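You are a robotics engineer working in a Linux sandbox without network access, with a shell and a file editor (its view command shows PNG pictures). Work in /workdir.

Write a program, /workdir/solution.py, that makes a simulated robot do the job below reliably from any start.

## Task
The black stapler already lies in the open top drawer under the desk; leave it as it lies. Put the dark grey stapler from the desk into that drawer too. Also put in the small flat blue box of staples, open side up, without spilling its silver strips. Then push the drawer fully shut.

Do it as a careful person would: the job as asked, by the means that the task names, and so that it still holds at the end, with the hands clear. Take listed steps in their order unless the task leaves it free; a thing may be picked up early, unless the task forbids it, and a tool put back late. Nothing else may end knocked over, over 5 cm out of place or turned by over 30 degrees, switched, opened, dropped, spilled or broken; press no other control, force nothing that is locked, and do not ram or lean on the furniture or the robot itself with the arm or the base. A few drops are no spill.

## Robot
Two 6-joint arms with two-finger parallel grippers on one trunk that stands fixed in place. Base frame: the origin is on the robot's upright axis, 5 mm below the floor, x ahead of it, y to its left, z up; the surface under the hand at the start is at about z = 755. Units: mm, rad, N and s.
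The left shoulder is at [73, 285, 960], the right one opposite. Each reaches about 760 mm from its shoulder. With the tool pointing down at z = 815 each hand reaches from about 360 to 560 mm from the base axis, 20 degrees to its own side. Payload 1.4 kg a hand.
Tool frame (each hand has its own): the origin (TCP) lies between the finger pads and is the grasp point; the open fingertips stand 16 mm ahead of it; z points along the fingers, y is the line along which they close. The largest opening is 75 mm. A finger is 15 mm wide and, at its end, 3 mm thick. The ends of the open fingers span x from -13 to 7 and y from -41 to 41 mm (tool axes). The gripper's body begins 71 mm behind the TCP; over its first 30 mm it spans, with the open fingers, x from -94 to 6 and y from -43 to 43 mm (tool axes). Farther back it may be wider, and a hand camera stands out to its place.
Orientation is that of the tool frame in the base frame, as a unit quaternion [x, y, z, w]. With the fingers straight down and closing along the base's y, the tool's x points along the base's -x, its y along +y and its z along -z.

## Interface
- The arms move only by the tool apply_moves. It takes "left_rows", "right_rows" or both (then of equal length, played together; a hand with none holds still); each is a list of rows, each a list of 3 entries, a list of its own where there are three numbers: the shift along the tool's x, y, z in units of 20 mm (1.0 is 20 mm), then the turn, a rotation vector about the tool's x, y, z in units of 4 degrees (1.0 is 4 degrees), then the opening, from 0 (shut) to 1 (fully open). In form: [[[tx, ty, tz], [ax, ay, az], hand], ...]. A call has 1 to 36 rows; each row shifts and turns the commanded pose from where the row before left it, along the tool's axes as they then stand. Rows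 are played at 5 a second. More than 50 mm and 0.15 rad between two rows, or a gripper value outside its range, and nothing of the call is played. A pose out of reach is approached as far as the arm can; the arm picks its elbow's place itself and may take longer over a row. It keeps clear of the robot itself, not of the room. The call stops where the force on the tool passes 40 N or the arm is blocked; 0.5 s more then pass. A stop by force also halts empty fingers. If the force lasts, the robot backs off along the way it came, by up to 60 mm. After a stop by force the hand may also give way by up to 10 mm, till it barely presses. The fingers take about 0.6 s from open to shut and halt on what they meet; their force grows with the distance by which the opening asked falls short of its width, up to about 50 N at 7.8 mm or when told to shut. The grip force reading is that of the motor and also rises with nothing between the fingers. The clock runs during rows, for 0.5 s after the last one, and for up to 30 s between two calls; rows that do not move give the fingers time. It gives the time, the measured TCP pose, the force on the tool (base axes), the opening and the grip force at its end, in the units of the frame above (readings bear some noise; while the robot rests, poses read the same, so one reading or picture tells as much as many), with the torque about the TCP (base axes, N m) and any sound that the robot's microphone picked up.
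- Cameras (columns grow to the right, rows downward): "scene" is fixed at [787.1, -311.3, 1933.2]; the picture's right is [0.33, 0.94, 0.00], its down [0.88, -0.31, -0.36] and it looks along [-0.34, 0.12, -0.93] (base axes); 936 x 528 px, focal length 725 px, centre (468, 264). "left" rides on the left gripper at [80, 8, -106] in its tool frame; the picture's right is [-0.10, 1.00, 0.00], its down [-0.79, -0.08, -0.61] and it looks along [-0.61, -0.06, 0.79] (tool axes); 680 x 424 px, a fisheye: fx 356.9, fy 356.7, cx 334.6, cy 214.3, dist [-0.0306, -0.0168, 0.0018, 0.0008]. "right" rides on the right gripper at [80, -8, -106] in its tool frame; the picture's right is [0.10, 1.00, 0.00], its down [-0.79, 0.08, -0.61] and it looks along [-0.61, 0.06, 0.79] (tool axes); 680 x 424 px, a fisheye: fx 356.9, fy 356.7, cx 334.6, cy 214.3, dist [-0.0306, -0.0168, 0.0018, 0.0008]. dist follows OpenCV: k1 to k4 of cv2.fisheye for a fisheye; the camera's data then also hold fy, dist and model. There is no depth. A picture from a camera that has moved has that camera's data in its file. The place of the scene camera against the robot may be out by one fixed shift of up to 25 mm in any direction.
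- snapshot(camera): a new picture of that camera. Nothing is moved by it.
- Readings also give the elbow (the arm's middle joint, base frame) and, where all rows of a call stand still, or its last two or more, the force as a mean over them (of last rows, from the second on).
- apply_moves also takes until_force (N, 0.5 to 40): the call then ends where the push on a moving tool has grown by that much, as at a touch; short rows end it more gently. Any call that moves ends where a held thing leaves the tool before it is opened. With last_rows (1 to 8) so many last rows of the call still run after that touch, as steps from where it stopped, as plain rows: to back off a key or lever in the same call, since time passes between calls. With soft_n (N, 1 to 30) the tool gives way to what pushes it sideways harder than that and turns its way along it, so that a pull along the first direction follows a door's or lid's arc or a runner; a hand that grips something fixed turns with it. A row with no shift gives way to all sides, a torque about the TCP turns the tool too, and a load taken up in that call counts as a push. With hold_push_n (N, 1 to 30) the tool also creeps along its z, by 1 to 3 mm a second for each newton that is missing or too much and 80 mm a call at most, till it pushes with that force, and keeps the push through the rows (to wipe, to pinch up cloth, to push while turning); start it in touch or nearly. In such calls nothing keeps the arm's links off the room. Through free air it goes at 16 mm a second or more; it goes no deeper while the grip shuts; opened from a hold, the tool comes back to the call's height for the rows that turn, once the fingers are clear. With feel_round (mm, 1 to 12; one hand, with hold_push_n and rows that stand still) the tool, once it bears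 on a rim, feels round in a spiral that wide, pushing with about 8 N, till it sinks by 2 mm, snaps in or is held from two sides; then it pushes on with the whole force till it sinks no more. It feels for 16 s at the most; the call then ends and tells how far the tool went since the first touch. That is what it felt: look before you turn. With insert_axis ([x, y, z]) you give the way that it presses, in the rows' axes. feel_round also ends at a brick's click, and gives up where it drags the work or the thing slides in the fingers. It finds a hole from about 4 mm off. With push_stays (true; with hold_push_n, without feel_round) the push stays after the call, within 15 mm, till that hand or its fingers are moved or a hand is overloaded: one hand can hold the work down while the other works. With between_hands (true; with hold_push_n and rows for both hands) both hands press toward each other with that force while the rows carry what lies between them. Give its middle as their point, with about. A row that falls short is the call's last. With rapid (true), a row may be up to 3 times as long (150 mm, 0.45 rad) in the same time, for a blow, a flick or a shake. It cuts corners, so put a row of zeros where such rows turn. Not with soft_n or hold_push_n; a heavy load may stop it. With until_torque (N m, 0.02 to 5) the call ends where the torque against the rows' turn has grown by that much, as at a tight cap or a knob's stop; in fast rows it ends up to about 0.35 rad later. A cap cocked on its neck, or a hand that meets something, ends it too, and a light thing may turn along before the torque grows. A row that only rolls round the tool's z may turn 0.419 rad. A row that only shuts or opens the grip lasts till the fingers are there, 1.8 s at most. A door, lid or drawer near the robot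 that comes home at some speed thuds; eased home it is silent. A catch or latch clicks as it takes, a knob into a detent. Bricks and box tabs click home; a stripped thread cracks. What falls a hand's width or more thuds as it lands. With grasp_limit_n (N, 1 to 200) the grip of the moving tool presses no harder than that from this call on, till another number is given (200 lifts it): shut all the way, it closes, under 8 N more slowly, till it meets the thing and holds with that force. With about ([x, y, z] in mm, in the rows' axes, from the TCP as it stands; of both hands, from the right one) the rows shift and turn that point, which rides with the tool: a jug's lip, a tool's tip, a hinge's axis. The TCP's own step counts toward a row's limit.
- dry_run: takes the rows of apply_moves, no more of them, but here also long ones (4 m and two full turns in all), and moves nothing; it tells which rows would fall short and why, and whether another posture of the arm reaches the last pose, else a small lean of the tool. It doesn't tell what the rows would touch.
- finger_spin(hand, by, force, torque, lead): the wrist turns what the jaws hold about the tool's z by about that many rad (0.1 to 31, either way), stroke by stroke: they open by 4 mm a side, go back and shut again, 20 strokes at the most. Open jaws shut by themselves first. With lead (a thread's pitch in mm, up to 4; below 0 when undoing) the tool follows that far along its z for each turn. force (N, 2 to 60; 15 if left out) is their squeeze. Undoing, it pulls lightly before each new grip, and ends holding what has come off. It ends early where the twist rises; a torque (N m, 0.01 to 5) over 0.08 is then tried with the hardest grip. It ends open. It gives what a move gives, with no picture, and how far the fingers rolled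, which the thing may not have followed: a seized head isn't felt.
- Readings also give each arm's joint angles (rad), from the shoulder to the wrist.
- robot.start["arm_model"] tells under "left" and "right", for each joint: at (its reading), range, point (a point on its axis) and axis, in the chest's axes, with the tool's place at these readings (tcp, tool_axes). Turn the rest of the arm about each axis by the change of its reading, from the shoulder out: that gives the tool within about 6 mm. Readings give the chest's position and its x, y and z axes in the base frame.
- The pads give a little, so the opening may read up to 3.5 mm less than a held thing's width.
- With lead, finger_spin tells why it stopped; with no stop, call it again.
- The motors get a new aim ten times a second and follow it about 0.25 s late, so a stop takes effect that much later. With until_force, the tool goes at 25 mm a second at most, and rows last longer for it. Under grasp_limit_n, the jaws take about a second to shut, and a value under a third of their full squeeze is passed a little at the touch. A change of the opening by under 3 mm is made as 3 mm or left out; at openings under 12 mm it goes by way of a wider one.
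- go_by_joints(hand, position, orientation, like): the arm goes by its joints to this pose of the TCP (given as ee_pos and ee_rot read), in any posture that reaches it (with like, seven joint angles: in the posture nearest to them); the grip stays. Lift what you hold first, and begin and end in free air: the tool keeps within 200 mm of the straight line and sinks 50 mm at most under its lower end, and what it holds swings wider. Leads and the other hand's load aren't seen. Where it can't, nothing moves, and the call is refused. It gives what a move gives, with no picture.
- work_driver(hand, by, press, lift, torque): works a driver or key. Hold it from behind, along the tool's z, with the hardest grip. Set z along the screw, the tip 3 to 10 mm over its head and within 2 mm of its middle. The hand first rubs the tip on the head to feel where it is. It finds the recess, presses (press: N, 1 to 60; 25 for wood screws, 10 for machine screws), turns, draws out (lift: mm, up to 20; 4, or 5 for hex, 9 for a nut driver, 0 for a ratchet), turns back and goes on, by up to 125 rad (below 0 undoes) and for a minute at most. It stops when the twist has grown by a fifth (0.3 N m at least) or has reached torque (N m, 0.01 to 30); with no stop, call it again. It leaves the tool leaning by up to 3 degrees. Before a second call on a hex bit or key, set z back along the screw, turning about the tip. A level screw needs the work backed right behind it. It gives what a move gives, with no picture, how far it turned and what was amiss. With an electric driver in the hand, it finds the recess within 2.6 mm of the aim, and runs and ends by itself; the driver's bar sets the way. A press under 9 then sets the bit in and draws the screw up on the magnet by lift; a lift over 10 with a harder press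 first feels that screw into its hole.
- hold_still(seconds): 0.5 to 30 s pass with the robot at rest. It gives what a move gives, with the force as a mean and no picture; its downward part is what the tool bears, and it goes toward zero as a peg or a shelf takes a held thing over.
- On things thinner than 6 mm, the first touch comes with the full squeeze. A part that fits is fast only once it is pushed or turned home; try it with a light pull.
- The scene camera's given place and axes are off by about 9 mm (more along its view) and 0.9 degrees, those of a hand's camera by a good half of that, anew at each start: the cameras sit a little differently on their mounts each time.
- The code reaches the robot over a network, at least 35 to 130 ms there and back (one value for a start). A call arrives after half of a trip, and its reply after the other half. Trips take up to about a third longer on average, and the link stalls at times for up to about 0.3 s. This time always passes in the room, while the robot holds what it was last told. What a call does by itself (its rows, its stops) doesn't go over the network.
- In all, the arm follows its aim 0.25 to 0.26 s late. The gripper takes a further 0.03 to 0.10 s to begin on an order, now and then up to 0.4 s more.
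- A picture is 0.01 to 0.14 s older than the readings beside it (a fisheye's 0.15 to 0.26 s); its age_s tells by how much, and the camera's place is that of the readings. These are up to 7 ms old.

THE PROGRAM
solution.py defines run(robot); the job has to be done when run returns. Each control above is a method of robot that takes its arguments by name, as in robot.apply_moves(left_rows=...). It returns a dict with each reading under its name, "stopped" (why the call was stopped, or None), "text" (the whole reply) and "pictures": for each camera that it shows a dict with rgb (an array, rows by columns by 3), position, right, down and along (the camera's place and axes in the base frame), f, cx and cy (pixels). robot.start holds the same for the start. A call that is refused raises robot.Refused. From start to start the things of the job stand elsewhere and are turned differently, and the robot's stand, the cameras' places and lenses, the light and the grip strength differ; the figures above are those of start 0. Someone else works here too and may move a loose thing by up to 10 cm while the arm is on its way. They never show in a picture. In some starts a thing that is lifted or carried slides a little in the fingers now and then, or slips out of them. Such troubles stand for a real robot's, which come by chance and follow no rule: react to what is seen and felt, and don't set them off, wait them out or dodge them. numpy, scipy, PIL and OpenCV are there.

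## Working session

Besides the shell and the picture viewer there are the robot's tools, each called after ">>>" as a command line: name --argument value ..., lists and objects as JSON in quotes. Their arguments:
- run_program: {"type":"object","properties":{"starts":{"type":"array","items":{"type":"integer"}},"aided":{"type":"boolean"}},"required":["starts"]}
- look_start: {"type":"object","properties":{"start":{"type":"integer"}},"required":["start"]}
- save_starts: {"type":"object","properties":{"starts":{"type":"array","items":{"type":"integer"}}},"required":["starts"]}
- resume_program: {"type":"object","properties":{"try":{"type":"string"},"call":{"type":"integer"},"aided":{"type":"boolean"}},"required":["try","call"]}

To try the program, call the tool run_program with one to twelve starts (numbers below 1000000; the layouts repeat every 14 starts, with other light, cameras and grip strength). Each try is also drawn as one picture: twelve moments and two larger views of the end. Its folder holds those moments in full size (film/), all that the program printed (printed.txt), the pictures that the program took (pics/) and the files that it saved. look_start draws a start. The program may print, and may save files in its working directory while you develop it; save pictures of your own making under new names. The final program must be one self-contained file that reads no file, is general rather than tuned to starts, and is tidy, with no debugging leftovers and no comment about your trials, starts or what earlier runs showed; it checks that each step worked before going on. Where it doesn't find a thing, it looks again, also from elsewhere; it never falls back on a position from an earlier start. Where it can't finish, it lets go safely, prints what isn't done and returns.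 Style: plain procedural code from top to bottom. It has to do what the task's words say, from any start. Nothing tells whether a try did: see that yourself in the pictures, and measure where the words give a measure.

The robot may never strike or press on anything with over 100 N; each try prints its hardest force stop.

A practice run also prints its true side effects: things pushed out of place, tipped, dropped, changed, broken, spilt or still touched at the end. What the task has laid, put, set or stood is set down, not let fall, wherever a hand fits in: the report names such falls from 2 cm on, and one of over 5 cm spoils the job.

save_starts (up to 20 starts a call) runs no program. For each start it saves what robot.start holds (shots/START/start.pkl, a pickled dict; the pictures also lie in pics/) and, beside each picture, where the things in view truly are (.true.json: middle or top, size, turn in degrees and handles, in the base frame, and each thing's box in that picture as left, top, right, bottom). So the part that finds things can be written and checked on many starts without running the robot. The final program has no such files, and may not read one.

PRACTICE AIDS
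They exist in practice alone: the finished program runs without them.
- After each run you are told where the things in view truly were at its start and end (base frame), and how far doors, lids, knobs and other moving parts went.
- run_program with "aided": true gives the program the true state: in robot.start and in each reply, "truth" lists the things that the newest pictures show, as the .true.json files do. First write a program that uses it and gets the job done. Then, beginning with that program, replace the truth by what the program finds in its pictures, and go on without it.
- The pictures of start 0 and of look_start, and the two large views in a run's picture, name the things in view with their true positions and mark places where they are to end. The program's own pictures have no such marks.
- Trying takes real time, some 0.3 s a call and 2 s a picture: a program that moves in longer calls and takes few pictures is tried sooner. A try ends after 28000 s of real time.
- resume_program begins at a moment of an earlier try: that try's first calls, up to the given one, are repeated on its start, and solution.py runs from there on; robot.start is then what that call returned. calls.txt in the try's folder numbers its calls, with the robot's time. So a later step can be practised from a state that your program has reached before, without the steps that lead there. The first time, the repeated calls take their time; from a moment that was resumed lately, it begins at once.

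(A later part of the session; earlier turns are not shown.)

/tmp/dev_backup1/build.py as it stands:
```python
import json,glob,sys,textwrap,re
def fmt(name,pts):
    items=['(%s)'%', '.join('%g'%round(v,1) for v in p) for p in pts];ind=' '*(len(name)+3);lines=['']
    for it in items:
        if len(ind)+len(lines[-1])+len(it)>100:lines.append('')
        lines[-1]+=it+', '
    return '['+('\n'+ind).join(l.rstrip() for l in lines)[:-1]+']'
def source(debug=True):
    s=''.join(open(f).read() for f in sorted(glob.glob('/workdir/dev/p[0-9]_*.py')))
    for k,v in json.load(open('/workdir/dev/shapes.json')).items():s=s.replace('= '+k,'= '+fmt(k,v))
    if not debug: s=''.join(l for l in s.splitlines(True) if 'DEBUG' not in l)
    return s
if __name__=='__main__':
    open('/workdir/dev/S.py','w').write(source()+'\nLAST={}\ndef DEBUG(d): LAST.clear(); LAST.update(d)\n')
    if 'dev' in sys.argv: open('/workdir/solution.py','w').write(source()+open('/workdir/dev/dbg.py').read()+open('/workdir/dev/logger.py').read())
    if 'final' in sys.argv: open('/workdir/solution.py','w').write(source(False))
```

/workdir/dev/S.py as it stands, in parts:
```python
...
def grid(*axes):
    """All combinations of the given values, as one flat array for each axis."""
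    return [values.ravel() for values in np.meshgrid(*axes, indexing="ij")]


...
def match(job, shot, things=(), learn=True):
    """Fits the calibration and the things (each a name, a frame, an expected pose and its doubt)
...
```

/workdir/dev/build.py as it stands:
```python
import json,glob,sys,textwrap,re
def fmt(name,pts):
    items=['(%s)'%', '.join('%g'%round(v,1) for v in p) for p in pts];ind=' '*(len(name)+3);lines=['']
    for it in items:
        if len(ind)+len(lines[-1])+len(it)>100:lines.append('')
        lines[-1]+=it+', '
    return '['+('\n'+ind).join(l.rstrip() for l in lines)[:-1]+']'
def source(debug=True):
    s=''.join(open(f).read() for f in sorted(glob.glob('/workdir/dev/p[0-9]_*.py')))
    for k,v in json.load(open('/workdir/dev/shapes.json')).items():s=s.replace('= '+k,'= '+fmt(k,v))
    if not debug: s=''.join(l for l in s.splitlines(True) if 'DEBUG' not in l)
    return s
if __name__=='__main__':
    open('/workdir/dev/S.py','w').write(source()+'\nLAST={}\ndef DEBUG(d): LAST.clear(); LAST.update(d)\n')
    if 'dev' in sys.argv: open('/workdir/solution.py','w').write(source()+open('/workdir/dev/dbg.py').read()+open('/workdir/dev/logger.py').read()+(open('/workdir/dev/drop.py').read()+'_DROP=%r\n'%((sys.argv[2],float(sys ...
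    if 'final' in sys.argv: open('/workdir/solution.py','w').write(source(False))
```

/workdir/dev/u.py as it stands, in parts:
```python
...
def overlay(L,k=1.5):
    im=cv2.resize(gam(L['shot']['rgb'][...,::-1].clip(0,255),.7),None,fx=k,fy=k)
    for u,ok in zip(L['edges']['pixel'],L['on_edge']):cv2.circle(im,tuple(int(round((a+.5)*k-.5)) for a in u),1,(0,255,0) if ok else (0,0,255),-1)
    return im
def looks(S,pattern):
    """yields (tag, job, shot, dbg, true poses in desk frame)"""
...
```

>>> run_program --starts '[612,613,614,615,616,617,618,619,620,621,622,623]'

```text
start 612: the program ran to its end; ended at 174 s after 95 calls; force stops 0; side effects: none; picture: runs/036_start612/film.png
truly, at the start (base frame, mm): grey stapler middle [298.0, -465.0, 770.0], turned 115.0 degrees; top desk drawer top [518.0, -81.0, 474.0], turned 177.0 degrees; staple box middle [415.0, -342.0, 761.0], turned 177.0 degrees; top drawer middle [520.0, -67.0, 501.0], slid to 341.0 (shut 0.0, open 350.0); grey stapler lever middle [290.0, -468.0, 798.0], turned to -0.0 degrees (shut 0.0, open 10.0); grey stapler magazine middle [301.0, -464.0, 786.0], turned to 0.0 degrees (shut 0.0, open 6.0); grey stapler tray middle [287.0, -470.0, 781.0], slid to 0.2 (shut 0.0, open 82.0); staple strip middle [389.0, -342.0, 761.0], turned 180.0 degrees; grey stapler release button middle [361.0, -436.0, 770.0], slid to -0.0 (shut 0.0, open 3.0); staple strip middle [415.0, -343.0, 761.0], turned 177.0 degrees; staple strip middle [441.0, -343.0, 761.0], turned 174.0 degrees; drawer key middle [376.0, 110.0, 584.0], turned to 0.0 degrees (shut 0.0, open 90.0)
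truly, at the end (base frame, mm): top drawer middle [500.0, -408.0, 501.0], slid to -0.0 (shut 0.0, open 350.0); drawer key middle [356.0, -231.0, 584.0], turned to 0.0 degrees (shut 0.0, open 90.0)
truly, parts that move: top drawer slides from 0 (shut) to 350 (open) mm: 341 at the start, -0 to 341 on the way, -0 at the end; grey stapler lever turns from 0 (shut) to 10 (open) degrees: -0 at the start, -0 to -0 on the way, -0 at the end; grey stapler magazine turns from 0 (shut) to 6 (open) degrees: 0 at the start, 0 to 0 on the way, 0 at the end; grey stapler tray slides from 0 (shut) to 82 (open) mm: 0.2 at the start, 0 to 0.2 on the way, 0 at the end; grey stapler release button slides from 0 (shut) to 3 (open) mm: -0 at the start, -0 to -0 on the way, -0 at the end; drawer key turns from 0 (shut) to 90 (open) degrees: 0 at the start, 0 to 0 on the way, 0 at the end; black stapler lever turns from 0 (shut) to 12 (open) degrees: -0 at the start, -0 to -0 on the way, -0 at the end; middle drawer slides from 0 (shut) to 350 (open) mm: 0 at the start, 0 to 0 on the way, 0 at the end
Done: both things are in the drawer and it is shut.

start 613: the program ran to its end; ended at 160 s after 91 calls; force stops 0; side effects: none; picture: runs/036_start613/film.png
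truly, at the start (base frame, mm): grey stapler middle [281.0, -301.0, 774.0], turned 140.0 degrees; top desk drawer top [524.0, -42.0, 478.0], turned -178.0 degrees; staple box middle [445.0, -310.0, 765.0], turned -178.0 degrees; top drawer middle [525.0, -28.0, 505.0], slid to 341.0 (shut 0.0, open 350.0); grey stapler lever middle [276.0, -307.0, 802.0], turned to -0.0 degrees (shut 0.0, open 10.0); grey stapler magazine middle [283.0, -298.0, 790.0], turned to 0.0 degrees (shut 0.0, open 6.0); grey stapler release button middle [326.0, -247.0, 774.0], slid to -0.0 (shut 0.0, open 3.0); grey stapler tray middle [274.0, -310.0, 785.0], slid to 0.2 (shut 0.0, open 82.0); staple strip middle [419.0, -313.0, 765.0], turned -175.0 degrees; staple strip middle [445.0, -311.0, 765.0], turned -178.0 degrees; staple strip middle [471.0, -309.0, 765.0], turned 179.0 degrees; drawer key middle [365.0, 136.0, 588.0], turned to 0.0 degrees (shut 0.0, open 90.0)
truly, at the end (base frame, mm): top drawer middle [537.0, -369.0, 505.0], slid to -0.0 (shut 0.0, open 350.0); desk lamp middle [154.0, -846.0, 986.0], turned -88.0 degrees; drawer key middle [377.0, -205.0, 588.0], turned to 0.0 degrees (shut 0.0, open 90.0)
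truly, parts that move: top drawer slides from 0 (shut) to 350 (open) mm: 341 at the start, -0 to 341 on the way, -0 at the end; grey stapler lever turns from 0 (shut) to 10 (open) degrees: -0 at the start, -0 to -0 on the way, -0 at the end; grey stapler magazine turns from 0 (shut) to 6 (open) degrees: 0 at the start, 0 to 0 on the way, 0 at the end; grey stapler release button slides from 0 (shut) to 3 (open) mm: -0 at the start, -0 to -0 on the way, -0 at the end; grey stapler tray slides from 0 (shut) to 82 (open) mm: 0.2 at the start, 0.1 to 0.2 on the way, 0.2 at the end; drawer key turns from 0 (shut) to 90 (open) degrees: 0 at the start, 0 to 0 on the way, 0 at the end; black stapler lever turns from 0 (shut) to 12 (open) degrees: -0 at the start, -0 to -0 on the way, -0 at the end; middle drawer slides from 0 (shut) to 350 (open) mm: 0 at the start, 0 to 0 on the way, 0 at the end
Done: both things are in the drawer and it is shut.

start 614: the program ran to its end; ended at 154 s after 93 calls; force stops 0; side effects: none; picture: runs/036_start614/film.png
truly, at the start (base frame, mm): grey stapler middle [379.0, -275.0, 775.0], turned -141.0 degrees; top desk drawer top [380.0, 137.0, 479.0], turned -141.0 degrees; staple box middle [481.0, -125.0, 766.0], turned -141.0 degrees; top drawer middle [372.0, 148.0, 505.0], slid to 341.0 (shut 0.0, open 350.0); grey stapler release button middle [335.0, -221.0, 774.0], slid to -0.0 (shut 0.0, open 3.0); grey stapler lever middle [384.0, -281.0, 803.0], turned to -0.0 degrees (shut 0.0, open 10.0); staple strip middle [462.0, -143.0, 766.0], turned -138.0 degrees; staple strip middle [482.0, -126.0, 766.0], turned -141.0 degrees; staple strip middle [501.0, -108.0, 766.0], turned -144.0 degrees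; drawer key middle [146.0, 180.0, 588.0], turned to 0.0 degrees (shut 0.0, open 90.0); black stapler lever middle [450.0, 166.0, 521.0], turned to -0.0 degrees (shut 0.0, open 12.0)
truly, at the end (base frame, mm): top drawer middle [589.0, -116.0, 505.0], slid to -0.0 (shut 0.0, open 350.0); invoice top sheet middle [221.0, -707.0, 759.0], its own corners [[205.0, -579.0, 759.0], [96.0, -679.0, 759.0], [238.0, -834.0, 759.0], [347.0, -735.0, 759.0]], 100% lying open; invoice bottom sheet middle [216.0, -707.0, 759.0], its own corners [[197.0, -580.0, 759.0], [90.0, -683.0, 759.0], [236.0, -834.0, 759.0], [343.0, -731.0, 759.0]], 100% lying open; desk lamp middle [575.0, -727.0, 987.0], turned -51.0 degrees
truly, parts that move: top drawer slides from 0 (shut) to 350 (open) mm: 341 at the start, -0 to 341 on the way, -0 at the end; grey stapler release button slides from 0 (shut) to 3 (open) mm: -0 at the start, -0 to -0 on the way, -0 at the end; grey stapler lever turns from 0 (shut) to 10 (open) degrees: -0 at the start, -0 to -0 on the way, -0 at the end; drawer key turns from 0 (shut) to 90 (open) degrees: 0 at the start, 0 to 0 on the way, 0 at the end; black stapler lever turns from 0 (shut) to 12 (open) degrees: -0 at the start, -0 to -0 on the way, -0 at the end; lock bar slides from 0 (shut) to 6 (open) mm: -0 at the start, -0 to -0 on the way, -0 at the end; black stapler tray slides from 0 (shut) to 82 (open) mm: 0.2 at the start, 0.2 to 0.2 on the way, 0.2 at the end; black stapler magazine turns from 0 (shut) to 8 (open) degrees: 0 at the start, 0 to 0 on the way, 0 at the end
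Done: both things are in the drawer and it is shut.

start 615: the program ran to its end; ended at 162 s after 88 calls; force stops 0; side effects: none; picture: runs/036_start615/film.png
truly, at the start (base frame, mm): grey stapler middle [228.0, -417.0, 766.0], turned 156.0 degrees; top desk drawer top [455.0, -47.0, 470.0], turned 177.0 degrees; staple box middle [352.0, -308.0, 757.0], turned 177.0 degrees; top drawer middle [456.0, -33.0, 496.0], slid to 341.0 (shut 0.0, open 350.0); staple strip middle [378.0, -309.0, 757.0], turned 174.0 degrees; staple strip middle [352.0, -309.0, 757.0], turned 177.0 degrees; staple strip middle [326.0, -308.0, 757.0], turned 180.0 degrees; grey stapler release button middle [257.0, -353.0, 765.0], slid to -0.0 (shut 0.0, open 3.0); grey stapler lever middle [225.0, -424.0, 793.0], turned to -0.0 degrees (shut 0.0, open 10.0); drawer key middle [312.0, 144.0, 579.0], turned to 0.0 degrees (shut 0.0, open 90.0)
truly, at the end (base frame, mm): top drawer middle [438.0, -373.0, 496.0], slid to -0.0 (shut 0.0, open 350.0); white box lid middle [443.0, -853.0, 934.0], turned 177.0 degrees; drawer key middle [293.0, -197.0, 579.0], turned to 0.0 degrees (shut 0.0, open 90.0)
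truly, parts that move: top drawer slides from 0 (shut) to 350 (open) mm: 341 at the start, -0 to 341 on the way, -0 at the end; grey stapler release button slides from 0 (shut) to 3 (open) mm: -0 at the start, -0 to -0 on the way, -0 at the end; grey stapler lever turns from 0 (shut) to 10 (open) degrees: -0 at the start, -0 to -0 on the way, -0 at the end; drawer key turns from 0 (shut) to 90 (open) degrees: 0 at the start, 0 to 0 on the way, 0 at the end; grey stapler tray slides from 0 (shut) to 82 (open) mm: 0.2 at the start, 0.1 to 0.2 on the way, 0.1 at the end; black stapler lever turns from 0 (shut) to 12 (open) degrees: -0 at the start, -0 to -0 on the way, -0 at the end; middle drawer slides from 0 (shut) to 350 (open) mm: 0 at the start, 0 to 0 on the way, 0 at the end; lock bar slides from 0 (shut) to 6 (open) mm: -0 at the start, -0 to -0 on the way, -0 at the end
Done: both things are in the drawer and it is shut.

start 616: the program ran to its end; ended at 163 s after 94 calls; force stops 0; side effects: none; picture: runs/036_start616/film.png
truly, at the start (base frame, mm): grey stapler middle [236.0, -370.0, 758.0], turned 89.0 degrees; top desk drawer top [525.0, -103.0, 462.0], turned 175.0 degrees; staple box middle [415.0, -361.0, 749.0], turned 175.0 degrees; top drawer middle [527.0, -90.0, 489.0], slid to 341.0 (shut 0.0, open 350.0); grey stapler lever middle [228.0, -370.0, 786.0], turned to -0.0 degrees (shut 0.0, open 10.0); grey stapler magazine middle [240.0, -370.0, 774.0], turned to 0.0 degrees (shut 0.0, open 6.0); grey stapler tray middle [225.0, -370.0, 769.0], slid to 0.2 (shut 0.0, open 82.0); staple strip middle [389.0, -361.0, 749.0], turned 178.0 degrees; staple strip middle [415.0, -362.0, 749.0], turned 175.0 degrees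; staple strip middle [441.0, -363.0, 749.0], turned 172.0 degrees; drawer key middle [388.0, 91.0, 572.0], turned to 0.0 degrees (shut 0.0, open 90.0)
truly, at the end (base frame, mm): top drawer middle [498.0, -430.0, 489.0], slid to -0.0 (shut 0.0, open 350.0); drawer key middle [359.0, -248.0, 572.0], turned to 0.0 degrees (shut 0.0, open 90.0)
truly, parts that move: top drawer slides from 0 (shut) to 350 (open) mm: 341 at the start, 0 to 341.3 on the way, -0 at the end; grey stapler lever turns from 0 (shut) to 10 (open) degrees: -0 at the start, -0 to -0 on the way, -0 at the end; grey stapler magazine turns from 0 (shut) to 6 (open) degrees: 0 at the start, 0 to 0 on the way, 0 at the end; grey stapler tray slides from 0 (shut) to 82 (open) mm: 0.2 at the start, 0.2 to 0.2 on the way, 0.2 at the end; drawer key turns from 0 (shut) to 90 (open) degrees: 0 at the start, 0 to 0 on the way, 0 at the end; black stapler lever turns from 0 (shut) to 12 (open) degrees: -0 at the start, -0 to -0 on the way, -0 at the end; black stapler release button slides from 0 (shut) to 3 (open) mm: -0 at the start, -0 to -0 on the way, -0 at the end; lock bar slides from 0 (shut) to 6 (open) mm: -0 at the start, -0 to -0 on the way, -0 at the end
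Done: both things are in the drawer and it is shut.

start 617: the program ran to its end; ended at 235 s after 130 calls; force stops 0; side effects: none; picture: runs/036_start617/film.png
truly, at the start (base frame, mm): grey stapler middle [278.0, -373.0, 762.0], turned 93.0 degrees; top desk drawer top [518.0, -62.0, 466.0], turned 176.0 degrees; staple box middle [411.0, -320.0, 753.0], turned 176.0 degrees; top drawer middle [520.0, -48.0, 493.0], slid to 341.0 (shut 0.0, open 350.0); grey stapler lever middle [271.0, -373.0, 790.0], turned to -0.0 degrees (shut 0.0, open 10.0); grey stapler magazine middle [282.0, -372.0, 778.0], turned to 0.0 degrees (shut 0.0, open 6.0); grey stapler tray middle [267.0, -373.0, 773.0], slid to 0.2 (shut 0.0, open 82.0); staple strip middle [385.0, -320.0, 753.0], turned 179.0 degrees; staple strip middle [411.0, -321.0, 753.0], turned 176.0 degrees; staple strip middle [437.0, -322.0, 753.0], turned 173.0 degrees; drawer key middle [379.0, 132.0, 575.0], turned to 0.0 degrees (shut 0.0, open 90.0)
truly, at the end (base frame, mm): top drawer middle [495.0, -388.0, 493.0], slid to -0.0 (shut 0.0, open 350.0); desk lamp middle [63.0, -821.0, 974.0], turned -94.0 degrees; drawer key middle [354.0, -208.0, 575.0], turned to 0.0 degrees (shut 0.0, open 90.0)
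truly, parts that move: top drawer slides from 0 (shut) to 350 (open) mm: 341 at the start, -0 to 341 on the way, -0 at the end; grey stapler lever turns from 0 (shut) to 10 (open) degrees: -0 at the start, -0 to -0 on the way, -0 at the end; grey stapler magazine turns from 0 (shut) to 6 (open) degrees: 0 at the start, 0 to 0 on the way, 0 at the end; grey stapler tray slides from 0 (shut) to 82 (open) mm: 0.2 at the start, 0 to 0.2 on the way, 0 at the end; drawer key turns from 0 (shut) to 90 (open) degrees: 0 at the start, 0 to 0 on the way, 0 at the end; black stapler lever turns from 0 (shut) to 12 (open) degrees: -0 at the start, -0 to -0 on the way, -0 at the end; black stapler magazine turns from 0 (shut) to 8 (open) degrees: 0 at the start, 0 to 0 on the way, 0 at the end; black stapler tray slides from 0 (shut) to 82 (open) mm: 0.2 at the start, 0.2 to 0.2 on the way, 0.2 at the end
Done: both things are in the drawer and it is shut.

start 618: the program ran to its end; ended at 147 s after 87 calls; force stops 0; side effects: none; picture: runs/036_start618/film.png
truly, at the start (base frame, mm): grey stapler middle [297.0, -283.0, 770.0], turned 39.0 degrees; top desk drawer top [489.0, -17.0, 474.0], turned -176.0 degrees; staple box middle [418.0, -288.0, 761.0], turned -176.0 degrees; top drawer middle [489.0, -3.0, 500.0], slid to 341.0 (shut 0.0, open 350.0); grey stapler lever middle [292.0, -277.0, 797.0], turned to -0.0 degrees (shut 0.0, open 10.0); grey stapler tray middle [290.0, -274.0, 780.0], slid to 0.2 (shut 0.0, open 82.0); staple strip middle [392.0, -291.0, 761.0], turned -173.0 degrees; staple strip middle [418.0, -289.0, 761.0], turned -176.0 degrees; staple strip middle [444.0, -286.0, 761.0], turned -179.0 degrees; drawer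 key middle [325.0, 156.0, 583.0], turned to 0.0 degrees (shut 0.0, open 90.0)
truly, at the end (base frame, mm): top drawer middle [510.0, -343.0, 500.0], slid to -0.0 (shut 0.0, open 350.0); desk lamp middle [141.0, -831.0, 981.0], turned -86.0 degrees
truly, parts that move: top drawer slides from 0 (shut) to 350 (open) mm: 341 at the start, -0 to 341 on the way, -0 at the end; grey stapler lever turns from 0 (shut) to 10 (open) degrees: -0 at the start, -0 to 1.4 on the way, -0 at the end; grey stapler tray slides from 0 (shut) to 82 (open) mm: 0.2 at the start, 0.1 to 0.2 on the way, 0.2 at the end; drawer key turns from 0 (shut) to 90 (open) degrees: 0 at the start, 0 to 0 on the way, 0 at the end; black stapler lever turns from 0 (shut) to 12 (open) degrees: -0 at the start, -0 to -0 on the way, -0 at the end; black stapler tray slides from 0 (shut) to 82 (open) mm: 0.2 at the start, 0.2 to 0.2 on the way, 0.2 at the end; black stapler magazine turns from 0 (shut) to 8 (open) degrees: 0 at the start, 0 to 0 on the way, 0 at the end; middle drawer slides from 0 (shut) to 350 (open) mm: 0 at the start, 0 to 0 on the way, 0 at the end
Done: both things are in the drawer and it is shut.

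start 619: the program ran to its end; ended at 173 s after 98 calls; force stops 0; side effects: none; picture: runs/036_start619/film.png
truly, at the start (base frame, mm): grey stapler middle [286.0, -376.0, 770.0], turned -11.0 degrees; top desk drawer top [534.0, -81.0, 474.0], turned 179.0 degrees; staple box middle [440.0, -345.0, 761.0], turned 179.0 degrees; top drawer middle [535.0, -67.0, 501.0], slid to 341.0 (shut 0.0, open 350.0); grey stapler lever middle [288.0, -369.0, 798.0], turned to -0.0 degrees (shut 0.0, open 10.0); grey stapler tray middle [289.0, -365.0, 781.0], slid to 0.2 (shut 0.0, open 82.0); staple strip middle [414.0, -346.0, 761.0], turned -178.0 degrees; staple strip middle [440.0, -346.0, 761.0], turned 179.0 degrees; staple strip middle [466.0, -345.0, 761.0], turned 176.0 degrees; drawer key middle [385.0, 105.0, 583.0], turned to 0.0 degrees (shut 0.0, open 90.0)
truly, at the end (base frame, mm): top drawer middle [528.0, -408.0, 501.0], slid to -0.0 (shut 0.0, open 350.0); drawer key middle [377.0, -236.0, 583.0], turned to 0.0 degrees (shut 0.0, open 90.0); desk lamp middle [119.0, -863.0, 982.0], turned -91.0 degrees
truly, parts that move: top drawer slides from 0 (shut) to 350 (open) mm: 341 at the start, -0 to 341 on the way, -0 at the end; grey stapler lever turns from 0 (shut) to 10 (open) degrees: -0 at the start, -0 to -0 on the way, -0 at the end; grey stapler tray slides from 0 (shut) to 82 (open) mm: 0.2 at the start, 0.1 to 0.2 on the way, 0.1 at the end; drawer key turns from 0 (shut) to 90 (open) degrees: 0 at the start, 0 to 0 on the way, 0 at the end; black stapler lever turns from 0 (shut) to 12 (open) degrees: -0 at the start, -0 to -0 on the way, -0 at the end; black stapler tray slides from 0 (shut) to 82 (open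) mm: 0.2 at the start, 0.2 to 0.2 on the way, 0.2 at the end; black stapler magazine turns from 0 (shut) to 8 (open) degrees: 0 at the start, 0 to 0 on the way, 0 at the end; middle drawer slides from 0 (shut) to 350 (open) mm: 0 at the start, 0 to 0 on the way, 0 at the end
Done: both things are in the drawer and it is shut.

start 620: the program ran to its end; ended at 205 s after 118 calls; force stops 0; side effects: none; picture: runs/036_start620/film.png
truly, at the start (base frame, mm): grey stapler middle [297.0, -256.0, 764.0], turned -8.0 degrees; top desk drawer top [502.0, 41.0, 468.0], turned -176.0 degrees; staple box middle [431.0, -230.0, 755.0], turned -176.0 degrees; top drawer middle [503.0, 55.0, 495.0], slid to 341.0 (shut 0.0, open 350.0); grey stapler lever middle [298.0, -248.0, 792.0], turned to -0.0 degrees (shut 0.0, open 10.0); grey stapler tray middle [299.0, -244.0, 775.0], slid to 0.2 (shut 0.0, open 82.0); staple strip middle [405.0, -233.0, 755.0], turned -173.0 degrees; staple strip middle [431.0, -231.0, 755.0], turned -176.0 degrees; staple strip middle [457.0, -228.0, 755.0], turned -179.0 degrees; drawer key middle [339.0, 214.0, 577.0], turned to 0.0 degrees (shut 0.0, open 90.0)
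truly, at the end (base frame, mm): top drawer middle [524.0, -285.0, 495.0], slid to -0.0 (shut 0.0, open 350.0); desk lamp middle [155.0, -773.0, 976.0], turned -86.0 degrees; desk lamp switch middle [229.0, -815.0, 770.0], slid to -0.0 (shut 0.0, open 2.0); desk lamp plug middle [361.0, -875.0, 918.0], turned -176.0 degrees; white box lid middle [584.0, -761.0, 932.0], turned -176.0 degrees; desk lamp cord middle [355.0, -839.0, 792.0]
truly, parts that move: top drawer slides from 0 (shut) to 350 (open) mm: 341 at the start, -0 to 341 on the way, -0 at the end; grey stapler lever turns from 0 (shut) to 10 (open) degrees: -0 at the start, -0 to -0 on the way, -0 at the end; grey stapler tray slides from 0 (shut) to 82 (open) mm: 0.2 at the start, 0.1 to 0.2 on the way, 0.2 at the end; drawer key turns from 0 (shut) to 90 (open) degrees: 0 at the start, 0 to 0 on the way, 0 at the end; grey stapler release button slides from 0 (shut) to 3 (open) mm: -0 at the start, -0 to -0 on the way, -0 at the end; desk lamp switch slides from 0 (shut) to 2 (open) mm: -0 at the start, -0 to -0 on the way, -0 at the end; black stapler lever turns from 0 (shut) to 12 (open) degrees: -0 at the start, -0 to -0 on the way, -0 at the end; black stapler magazine turns from 0 (shut) to 8 (open) degrees: 0 at the start, 0 to 0 on the way, 0 at the end
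Done: both things are in the drawer and it is shut.

start 621: the program ran to its end; ended at 156 s after 85 calls; force stops 0; side effects: none; picture: runs/036_start621/film.png
truly, at the start (base frame, mm): grey stapler middle [219.0, -373.0, 776.0], turned 172.0 degrees; top desk drawer top [463.0, 4.0, 480.0], turned -179.0 degrees; staple box middle [379.0, -263.0, 767.0], turned -179.0 degrees; top drawer middle [464.0, 18.0, 506.0], slid to 341.0 (shut 0.0, open 350.0); grey stapler lever middle [218.0, -380.0, 803.0], turned to -0.0 degrees (shut 0.0, open 10.0); staple strip middle [353.0, -266.0, 767.0], turned -176.0 degrees; grey stapler release button middle [229.0, -304.0, 775.0], slid to -0.0 (shut 0.0, open 3.0); staple strip middle [379.0, -264.0, 767.0], turned -179.0 degrees; staple strip middle [405.0, -263.0, 767.0], turned 178.0 degrees; drawer key middle [307.0, 184.0, 589.0], turned to 0.0 degrees (shut 0.0, open 90.0)
truly, at the end (base frame, mm): top drawer middle [469.0, -323.0, 506.0], slid to -0.0 (shut 0.0, open 350.0); desk lamp middle [78.0, -793.0, 987.0], turned -89.0 degrees; white box lid middle [507.0, -801.0, 944.0], turned -179.0 degrees; white storage box middle [507.0, -801.0, 860.0], turned -179.0 degrees
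truly, parts that move: top drawer slides from 0 (shut) to 350 (open) mm: 341 at the start, -0 to 341 on the way, -0 at the end; grey stapler lever turns from 0 (shut) to 10 (open) degrees: -0 at the start, -0 to -0 on the way, -0 at the end; grey stapler release button slides from 0 (shut) to 3 (open) mm: -0 at the start, -0 to -0 on the way, -0 at the end; drawer key turns from 0 (shut) to 90 (open) degrees: 0 at the start, 0 to 0 on the way, 0 at the end; black stapler lever turns from 0 (shut) to 12 (open) degrees: -0 at the start, -0 to -0 on the way, -0 at the end; black stapler magazine turns from 0 (shut) to 8 (open) degrees: 0 at the start, 0 to 0 on the way, 0 at the end; black stapler tray slides from 0 (shut) to 82 (open) mm: 0.2 at the start, 0.2 to 0.2 on the way, 0.2 at the end; lock bar slides from 0 (shut) to 6 (open) mm: -0 at the start, -0 to -0 on the way, -0 at the end
Done: both things are in the drawer and it is shut.

start 622: the program ran to its end; ended at 512 s after 215 calls; force stops 0; side effects: none; picture: runs/036_start622/film.png
truly, at the start (base frame, mm): grey stapler middle [298.0, -267.0, 775.0], turned -171.0 degrees; top desk drawer top [534.0, 45.0, 479.0], turned -176.0 degrees; staple box middle [467.0, -227.0, 766.0], turned -176.0 degrees; top drawer middle [534.0, 59.0, 506.0], slid to 341.0 (shut 0.0, open 350.0); grey stapler lever middle [300.0, -275.0, 803.0], turned to -0.0 degrees (shut 0.0, open 10.0); grey stapler release button middle [288.0, -198.0, 774.0], slid to -0.0 (shut 0.0, open 3.0); staple strip middle [441.0, -231.0, 766.0], turned -173.0 degrees; staple strip middle [467.0, -228.0, 766.0], turned -176.0 degrees; staple strip middle [493.0, -225.0, 766.0], turned -179.0 degrees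; drawer key middle [367.0, 215.0, 588.0], turned to 0.0 degrees (shut 0.0, open 90.0)
truly, at the end (base frame, mm): grey stapler middle [298.0, -267.0, 775.0], turned -171.0 degrees; top desk drawer top [534.0, 45.0, 479.0], turned -176.0 degrees; staple box middle [574.0, -407.0, 766.0], turned -132.0 degrees; top drawer middle [534.0, 59.0, 506.0], slid to 341.0 (shut 0.0, open 350.0); grey stapler lever middle [300.0, -275.0, 803.0], turned to -0.0 degrees (shut 0.0, open 10.0); grey stapler tray middle [300.0, -279.0, 786.0], slid to 0.2 (shut 0.0, open 82.0); grey stapler release button middle [288.0, -198.0, 774.0], slid to -0.0 (shut 0.0, open 3.0); staple strip middle [565.0, -414.0, 766.0], turned -126.0 degrees; desk lamp middle [199.0, -775.0, 987.0], turned -86.0 degrees; staple strip middle [580.0, -398.0, 766.0], turned -132.0 degrees; staple strip middle [597.0, -387.0, 766.0], turned -135.0 degrees; desk lamp switch middle [275.0, -816.0, 781.0], slid to -0.0 (shut 0.0, open 2.0); invoice top sheet middle [-79.0, -556.0, 759.0], its own corners [[-20.0, -442.0, 759.0], [-166.0, -461.0, 759.0], [-139.0, -669.0, 759.0], [8.0, -650.0, 759.0]], 100% lying open; invoice bottom sheet middle [-84.0, -553.0, 759.0], its own corners [[-27.0, -438.0, 759.0], [-173.0, -461.0, 759.0], [-140.0, -668.0, 759.0], [6.0, -645.0, 759.0]], 100% lying open; drawer key middle [367.0, 215.0, 588.0], turned to 0.0 degrees (shut 0.0, open 90.0)
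truly, parts that move: top drawer slides from 0 (shut) to 350 (open) mm: 341 at the start, 341 to 341 on the way, 341 at the end; grey stapler lever turns from 0 (shut) to 10 (open) degrees: -0 at the start, -0 to -0 on the way, -0 at the end; grey stapler release button slides from 0 (shut) to 3 (open) mm: -0 at the start, -0 to -0 on the way, -0 at the end; drawer key turns from 0 (shut) to 90 (open) degrees: 0 at the start, 0 to 0 on the way, 0 at the end; black stapler lever turns from 0 (shut) to 12 (open) degrees: -0 at the start, -0 to -0 on the way, -0 at the end; middle drawer slides from 0 (shut) to 350 (open) mm: 0 at the start, 0 to 0 on the way, 0 at the end; grey stapler tray slides from 0 (shut) to 82 (open) mm: 0.2 at the start, 0.2 to 0.2 on the way, 0.2 at the end; grey stapler magazine turns from 0 (shut) to 6 (open) degrees: 0 at the start, 0 to 0 on the way, 0 at the end
The box is not between the fingers; looking for it.
The box is not between the fingers; looking for it.
The box is not between the fingers; looking for it.
The box is not between the fingers; looking for it.
The box is not between the fingers; looking for it.
The box is not between the fingers; looking for it.
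The box is not between the fingers; looking for it.
The box is not between the fingers; looking for it.
The box is not between the fingers; looking for it.
The box is not between the fingers; looking for it.
Not done: the stapler could not be taken and laid into the drawer; the box could not be taken and laid into the drawer; the drawer is left open.

start 623: the program ran to its end; ended at 149 s after 88 calls; force stops 0; side effects: none; picture: runs/036_start623/film.png
truly, at the start (base frame, mm): grey stapler middle [242.0, -441.0, 775.0], turned 54.0 degrees; top desk drawer top [454.0, -93.0, 479.0], turned 174.0 degrees; staple box middle [339.0, -348.0, 766.0], turned 174.0 degrees; top drawer middle [457.0, -80.0, 506.0], slid to 341.0 (shut 0.0, open 350.0); grey stapler lever middle [236.0, -436.0, 803.0], turned to -0.0 degrees (shut 0.0, open 10.0); grey stapler magazine middle [245.0, -443.0, 791.0], turned to 0.0 degrees (shut 0.0, open 6.0); grey stapler tray middle [233.0, -434.0, 786.0], slid to 0.2 (shut 0.0, open 82.0); staple strip middle [313.0, -348.0, 766.0], turned 177.0 degrees; staple strip middle [339.0, -349.0, 766.0], turned 174.0 degrees; staple strip middle [364.0, -351.0, 766.0], turned 171.0 degrees; drawer key middle [321.0, 104.0, 588.0], turned to 0.0 degrees (shut 0.0, open 90.0)
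truly, at the end (base frame, mm): top drawer middle [421.0, -419.0, 506.0], slid to -0.0 (shut 0.0, open 350.0); drawer key middle [285.0, -235.0, 588.0], turned to 0.0 degrees (shut 0.0, open 90.0)
truly, parts that move: top drawer slides from 0 (shut) to 350 (open) mm: 341 at the start, -0 to 341.2 on the way, -0 at the end; grey stapler lever turns from 0 (shut) to 10 (open) degrees: -0 at the start, -0 to -0 on the way, -0 at the end; grey stapler magazine turns from 0 (shut) to 6 (open) degrees: 0 at the start, 0 to 0 on the way, 0 at the end; grey stapler tray slides from 0 (shut) to 82 (open) mm: 0.2 at the start, 0.1 to 0.2 on the way, 0.2 at the end; drawer key turns from 0 (shut) to 90 (open) degrees: 0 at the start, 0 to 0 on the way, 0 at the end; black stapler lever turns from 0 (shut) to 12 (open) degrees: -0 at the start, -0 to -0 on the way, -0 at the end; middle drawer slides from 0 (shut) to 350 (open) mm: 0 at the start, 0 to 0 on the way, 0 at the end; lock bar slides from 0 (shut) to 6 (open) mm: -0 at the start, -0 to -0 on the way, -0 at the end
Done: both things are in the drawer and it is shut.
```

View /workdir/runs/036_start622/film.png

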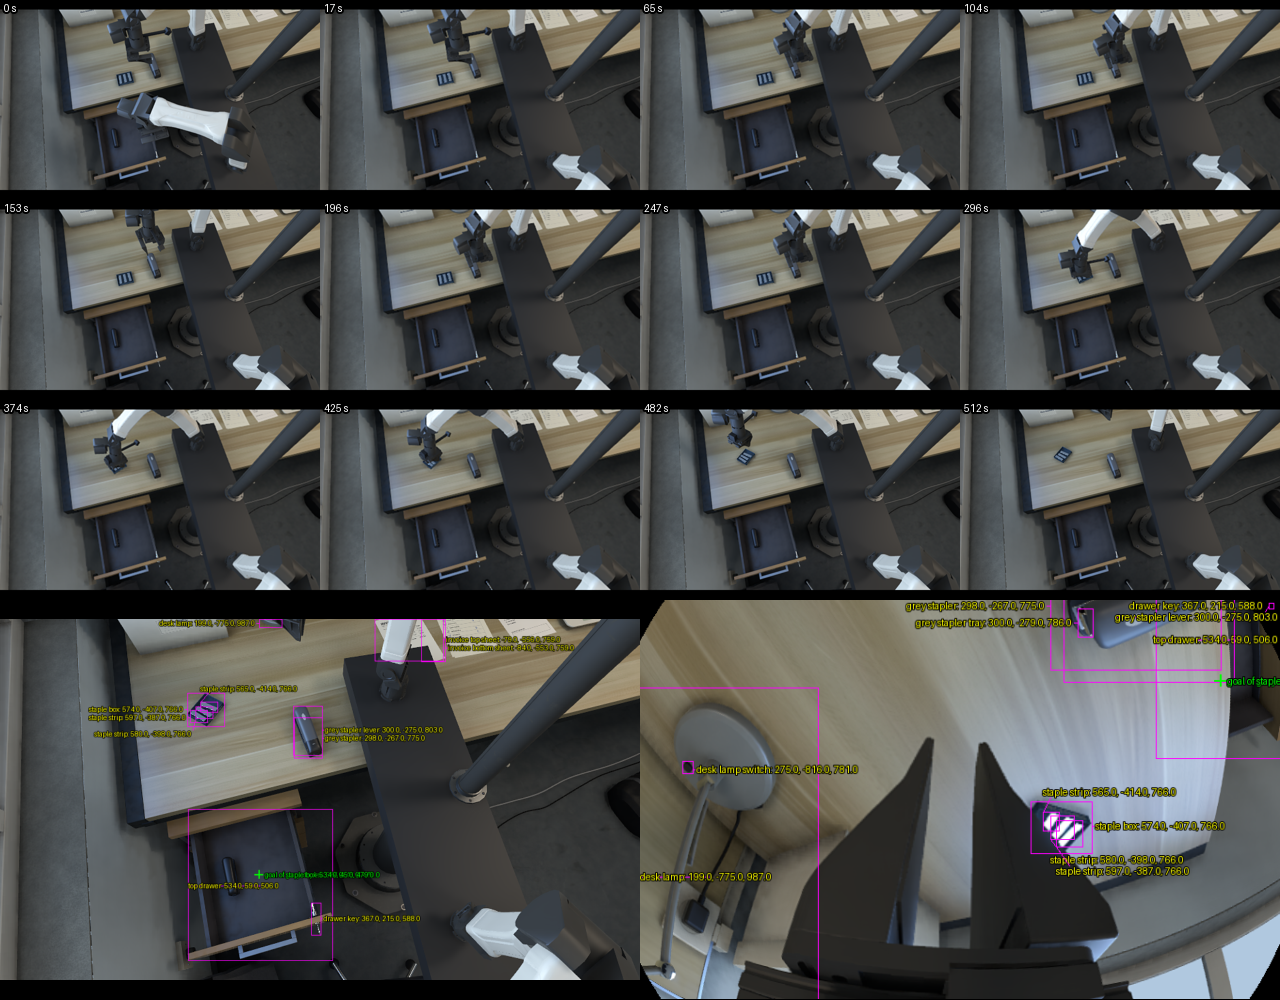

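```bash
cd /workdir/dev; python3 build.py dev; awk '{printf "%s:%s%s ", $1,$2,substr($4,1,1)}' ../runs/036_start622/calls.txt | cut -c1-700; echo; ls ../runs/036_start622/pics | grep png | head -30 | tr '\n' ' '
```

```text
1:1.4s 2:2.2s 3:2.8s 4:4.6s 5:6.1s 6:17.3a 7:22.0a 8:22.2s 9:27.9a 10:39.1a 11:39.2s 12:45.4a 13:45.5s 14:59.8a 15:59.9s 16:64.8a 17:75.7a 18:75.8s 19:89.2a 20:89.2s 21:103.8a 22:103.9s 23:115.3a 24:115.4s 25:124.7a 26:124.8s 27:130.0a 28:140.8a 29:140.9s 30:153.3a 31:153.4s 32:167.8a 33:167.8s 34:178.0a 35:178.1s 36:186.3a 37:186.4s 38:196.5a 39:196.6s 40:204.8a 41:204.9s 42:214.7a 43:214.8s 44:222.9a 45:223.0s 46:233.5a 47:233.6s 48:242.0a 49:242.1s 50:247.0a 51:252.0a 52:252.1s 53:256.5a 54:258.5a 55:258.6s 56:260.4a 57:260.5s 58:262.4a 59:262.6s 60:264.5a 61:265.5a 62:266.5a 63:267.3a 64:273.1a 65:274.3a 66:275.7a 67:277.5a 68:277.6s 69:281.3a 70:281.4s 71:283.6a 72:283.7s 73:285.6a 74:2

000_left.png 000_right.png 000_scene.png 001_right.png 002_left.png 003_scene.png 004_scene.png 005_scene.png 009_right.png 014_right.png 017_scene.png 020_right.png 025_right.png 028_scene.png 031_right.png 034_scene.png 037_right.png 041_right.png 044_scene.png 047_right.png 050_scene.png 052_right.png 055_scene.png 057_right.png 060_scene.png 062_right.png 065_scene.png 067_right.png 071_right.png 074_right.png 
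```

>>> run_program --starts '[622]' --aided true

```text
start 622: the program ran to its end; ended at 534 s after 217 calls; force stops 0; side effects: none; picture: runs/037_start622/film.png
truly, at the start (base frame, mm): grey stapler middle [298.0, -267.0, 775.0], turned -171.0 degrees; top desk drawer top [534.0, 45.0, 479.0], turned -176.0 degrees; staple box middle [467.0, -227.0, 766.0], turned -176.0 degrees; top drawer middle [534.0, 59.0, 506.0], slid to 341.0 (shut 0.0, open 350.0); grey stapler lever middle [300.0, -275.0, 803.0], turned to -0.0 degrees (shut 0.0, open 10.0); grey stapler release button middle [288.0, -198.0, 774.0], slid to -0.0 (shut 0.0, open 3.0); staple strip middle [441.0, -231.0, 766.0], turned -173.0 degrees; staple strip middle [467.0, -228.0, 766.0], turned -176.0 degrees; staple strip middle [493.0, -225.0, 766.0], turned -179.0 degrees; drawer key middle [367.0, 215.0, 588.0], turned to 0.0 degrees (shut 0.0, open 90.0)
truly, at the end (base frame, mm): grey stapler middle [298.0, -267.0, 775.0], turned -171.0 degrees; top desk drawer top [534.0, 45.0, 479.0], turned -176.0 degrees; staple box middle [597.0, -339.0, 766.0], turned -96.0 degrees; top drawer middle [534.0, 59.0, 506.0], slid to 341.0 (shut 0.0, open 350.0); grey stapler lever middle [300.0, -275.0, 803.0], turned to -0.0 degrees (shut 0.0, open 10.0); grey stapler tray middle [300.0, -279.0, 786.0], slid to 0.2 (shut 0.0, open 82.0); grey stapler release button middle [288.0, -198.0, 774.0], slid to -0.0 (shut 0.0, open 3.0); desk lamp middle [199.0, -775.0, 987.0], turned -86.0 degrees; staple strip middle [591.0, -356.0, 766.0], turned -92.0 degrees; staple strip middle [594.0, -328.0, 766.0], turned -96.0 degrees; staple strip middle [597.0, -306.0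, 766.0], turned -97.0 degrees; desk lamp switch middle [275.0, -816.0, 781.0], slid to -0.0 (shut 0.0, open 2.0); invoice top sheet middle [-79.0, -556.0, 759.0], its own corners [[-20.0, -442.0, 759.0], [-166.0, -461.0, 759.0], [-139.0, -669.0, 759.0], [8.0, -650.0, 759.0]], 100% lying open; invoice bottom sheet middle [-84.0, -553.0, 759.0], its own corners [[-27.0, -438.0, 759.0], [-173.0, -461.0, 759.0], [-140.0, -668.0, 759.0], [6.0, -645.0, 759.0]], 100% lying open; drawer key middle [367.0, 215.0, 588.0], turned to 0.0 degrees (shut 0.0, open 90.0)
truly, parts that move: top drawer slides from 0 (shut) to 350 (open) mm: 341 at the start, 341 to 341 on the way, 341 at the end; grey stapler lever turns from 0 (shut) to 10 (open) degrees: -0 at the start, -0 to -0 on the way, -0 at the end; grey stapler release button slides from 0 (shut) to 3 (open) mm: -0 at the start, -0 to -0 on the way, -0 at the end; drawer key turns from 0 (shut) to 90 (open) degrees: 0 at the start, 0 to 0 on the way, 0 at the end; black stapler lever turns from 0 (shut) to 12 (open) degrees: -0 at the start, -0 to -0 on the way, -0 at the end; middle drawer slides from 0 (shut) to 350 (open) mm: 0 at the start, 0 to 0 on the way, 0 at the end; grey stapler tray slides from 0 (shut) to 82 (open) mm: 0.2 at the start, 0.2 to 0.2 on the way, 0.2 at the end; grey stapler magazine turns from 0 (shut) to 6 (open) degrees: 0 at the start, 0 to 0 on the way, 0 at the end
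Not done: the stapler could not be taken and laid into the drawer; the box could not be taken and laid into the drawer; the drawer is left open. | cpu 240 s
```

```bash
cd /workdir/dev; export OMP_NUM_THREADS=1; grep -v "steer\|search" ../runs/037_start622/out.txt | head -32 | cut -c1-150; cat > t.py <<'E'
from u import *
import S,itertools
ims=[]
for tag,job,mk,dbg,P in itertools.islice(looks(S,'037_start622'),7):
    shot=mk();s=job['state'];print(tag,shot['camera'],s[:5],np.degrees(s[11:17]),s[20:26],np.degrees(s[26:29]))
    if shot['camera']=='right' or tag.endswith(' 3'):
        S.match(job,shot,dbg['things']);im=overlay(S.LAST,1);ims.append(cv2.resize(im,(680,424)))
cv2.imwrite('v622.png',grid(ims[:4],2))
E
python3 t.py
```

```text
1 look right q 0.74 slid 1.4 []
     TRUE grey stapler [-253.0, -297.0, 304.0, -86.0, 0.0]
     TRUE staple box [-82.0, -271.0, 295.0, 179.0, 0.0]
2 look left q 0.87 slid 1.9 []
3 look scene q 0.97 slid 1.7 []
3  spot box ('box', [-87.5, -267.8, 280.0, 0.0, -0.0, 0.6]) silver 0.47
4 look scene q 0.97 slid 1.6 []
4  spot black stapler ('black stapler', [69.0, -14.9, -0.0, 0.0, -0.0, -91.2]) 
5 look scene q 0.97 slid 1.6 []
5  spot stapler ('stapler', [-259.8, -293.3, 280.0, -0.0, 0.0, -85.3]) 
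5 PLAN stapler False ('left', 63, [-24.0, 0.0, 16.0, -0.0, 30.0, 0.0], [-36.6, 64.3, 16.0, 60.0, 30.0, 0.0])
5 PLAN stapler True ('right', 58, [0.0, 0.0, 16.0, 180.0, 0.0, 0.0], [-276.0, -252.0, 296.0, -90.0, 0.0, 0.0])
6 travel left [-208.0, 412.6, 484.2, 24.2, 5.7, 0.0] err [3.9, 0.9, 0.6, -0.1, 0.7, -0.3] gap 75.0 F [-4.2, -4.1, -2.7]
7 travel right [-259.8, -293.3, 409.0, 94.7, 0.0, 0.0] err [0.1, 0.3, 0.2, 0.5, -0.4, -0.7] gap 66.0 F [2.8, 1.5, 0.3]
8 look right q 0.34 slid 1.6 [('stapler', [9.0, -0.3, 0.1, 0.0, -0.0, -0.0], '0.35 1.31')]
8  spot stapler ('stapler', [-253.9, -314.7, 280.1, -0.0, 0.1, -87.0]) 
8  spot box None 
9 PLAN stapler False ('right', 146, [-24.0, 0.0, 16.0, -0.0, 30.0, 0.0], [-80.8, 23.9, 16.0, 15.0, 30.0, 0.0])
9 PLAN stapler True ('right', 58, [0.0, 0.0, 16.0, -0.0, 0.0, 0.0], [-276.0, -252.0, 296.0, -90.0, 0.0, 0.0])
10 travel right [-253.9, -314.7, 409.0, -87.0, 0.0, 0.0] err [1.0, 0.3, 0.6, -0.6, 0.3, 0.5] gap 66.0 F [1.1, 0.7, -0.6]
11 look right q 0.10 slid 1.6 [('stapler', [-14.2, 8.3, 0.0, -0.0, -0.0, 0.1], '0.64 1.24')]
11  spot stapler None 
13 look scene q 0.98 slid 1.6 []
13  spot stapler ('stapler', [-259.8, -293.5, 280.0, -0.0, 0.0, -85.4]) 
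13 PLAN stapler False ('left', 64, [-24.0, 0.0, 16.0, -0.0, 30.0, 0.0], [-36.6, 64.3, 16.0, 60.0, 30.0, 0.0])
13 PLAN stapler True ('right', 58, [0.0, 0.0, 16.0, 180.0, 0.0, 0.0], [-276.0, -252.0, 296.0, -90.0, 0.0, 0.0])
14 travel right [-259.8, -293.5, 409.0, 94.6, 0.0, 0.0] err [0.2, 0.5, 0.0, 0.5, 0.2, -0.1] gap 66.0 F [3.8, 0.1, 0.3]
15 look right q 0.16 slid 1.6 [('stapler', [4.4, 1.9, 0.0, 0.0, -0.0, -0.3], '0.37 1.38')]
15  spot stapler ('stapler', [-256.0, -322.0, 280.2, 0.0, 0.0, -85.3]) 
15  spot box None 
16 PLAN stapler False ('right', 146, [-24.0, 0.0, 16.0, -0.0, 30.0, 0.0], [-80.8, 23.9, 16.0, 15.0, 30.0, 0.0])
16 PLAN stapler True ('right', 58, [0.0, 0.0, 16.0, -0.0, 0.0, 0.0], [-276.0, -252.0, 296.0, -90.0, 0.0, 0.0])
037_622 1 right [529.53  38.68 468.53   0.08   1.29] [0. 0. 0. 0. 0. 0.] [0. 0. 0. 0. 0. 0.] [0. 0. 0.]
037_622 2 left [525.44  50.23 471.1    0.08   1.44] [-0.15 -0.01 -0.01 -0.18 -1.33  1.88] [ 1.   -2.79 -1.06  7.12  3.01 -1.09] [-0.04  0.22 -0.12]
037_622 3 scene [529.65  44.87 475.92   0.08   1.89] [-0.18 -0.02 -0.02 -0.27 -1.37  2.27] [ 2.67 -6.31  2.17  7.13  3.06 -1.12] [-0.04  0.22 -0.12]
037_622 4 scene [529.51  44.81 475.86   0.08   1.68] [-0.18 -0.02 -0.02 -0.27 -1.37  2.25] [ 2.66 -6.49  2.13  7.12  3.06 -1.12] [-0.04  0.22 -0.12]
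037_622 5 scene [529.45  44.79 475.84   0.08   1.62] [-0.18 -0.02 -0.02 -0.27 -1.37  2.24] [ 2.65 -6.55  2.11  7.12  3.06 -1.12] [-0.04  0.22 -0.12]
037_622 8 right [529.43  44.79 475.84   0.08   1.64] [-0.18 -0.02 -0.02 -0.27 -1.38  2.23] [ 2.65 -6.57  2.11  7.12  3.06 -1.12] [-0.04  0.22 -0.12]
037_622 11 right [529.43  44.79 475.84   0.08   1.64] [-0.18 -0.02 -0.02 -0.27 -1.38  2.23] [ 2.65 -6.57  2.11  7.12  3.06 -1.12] [-0.04  0.22 -0.12]
```

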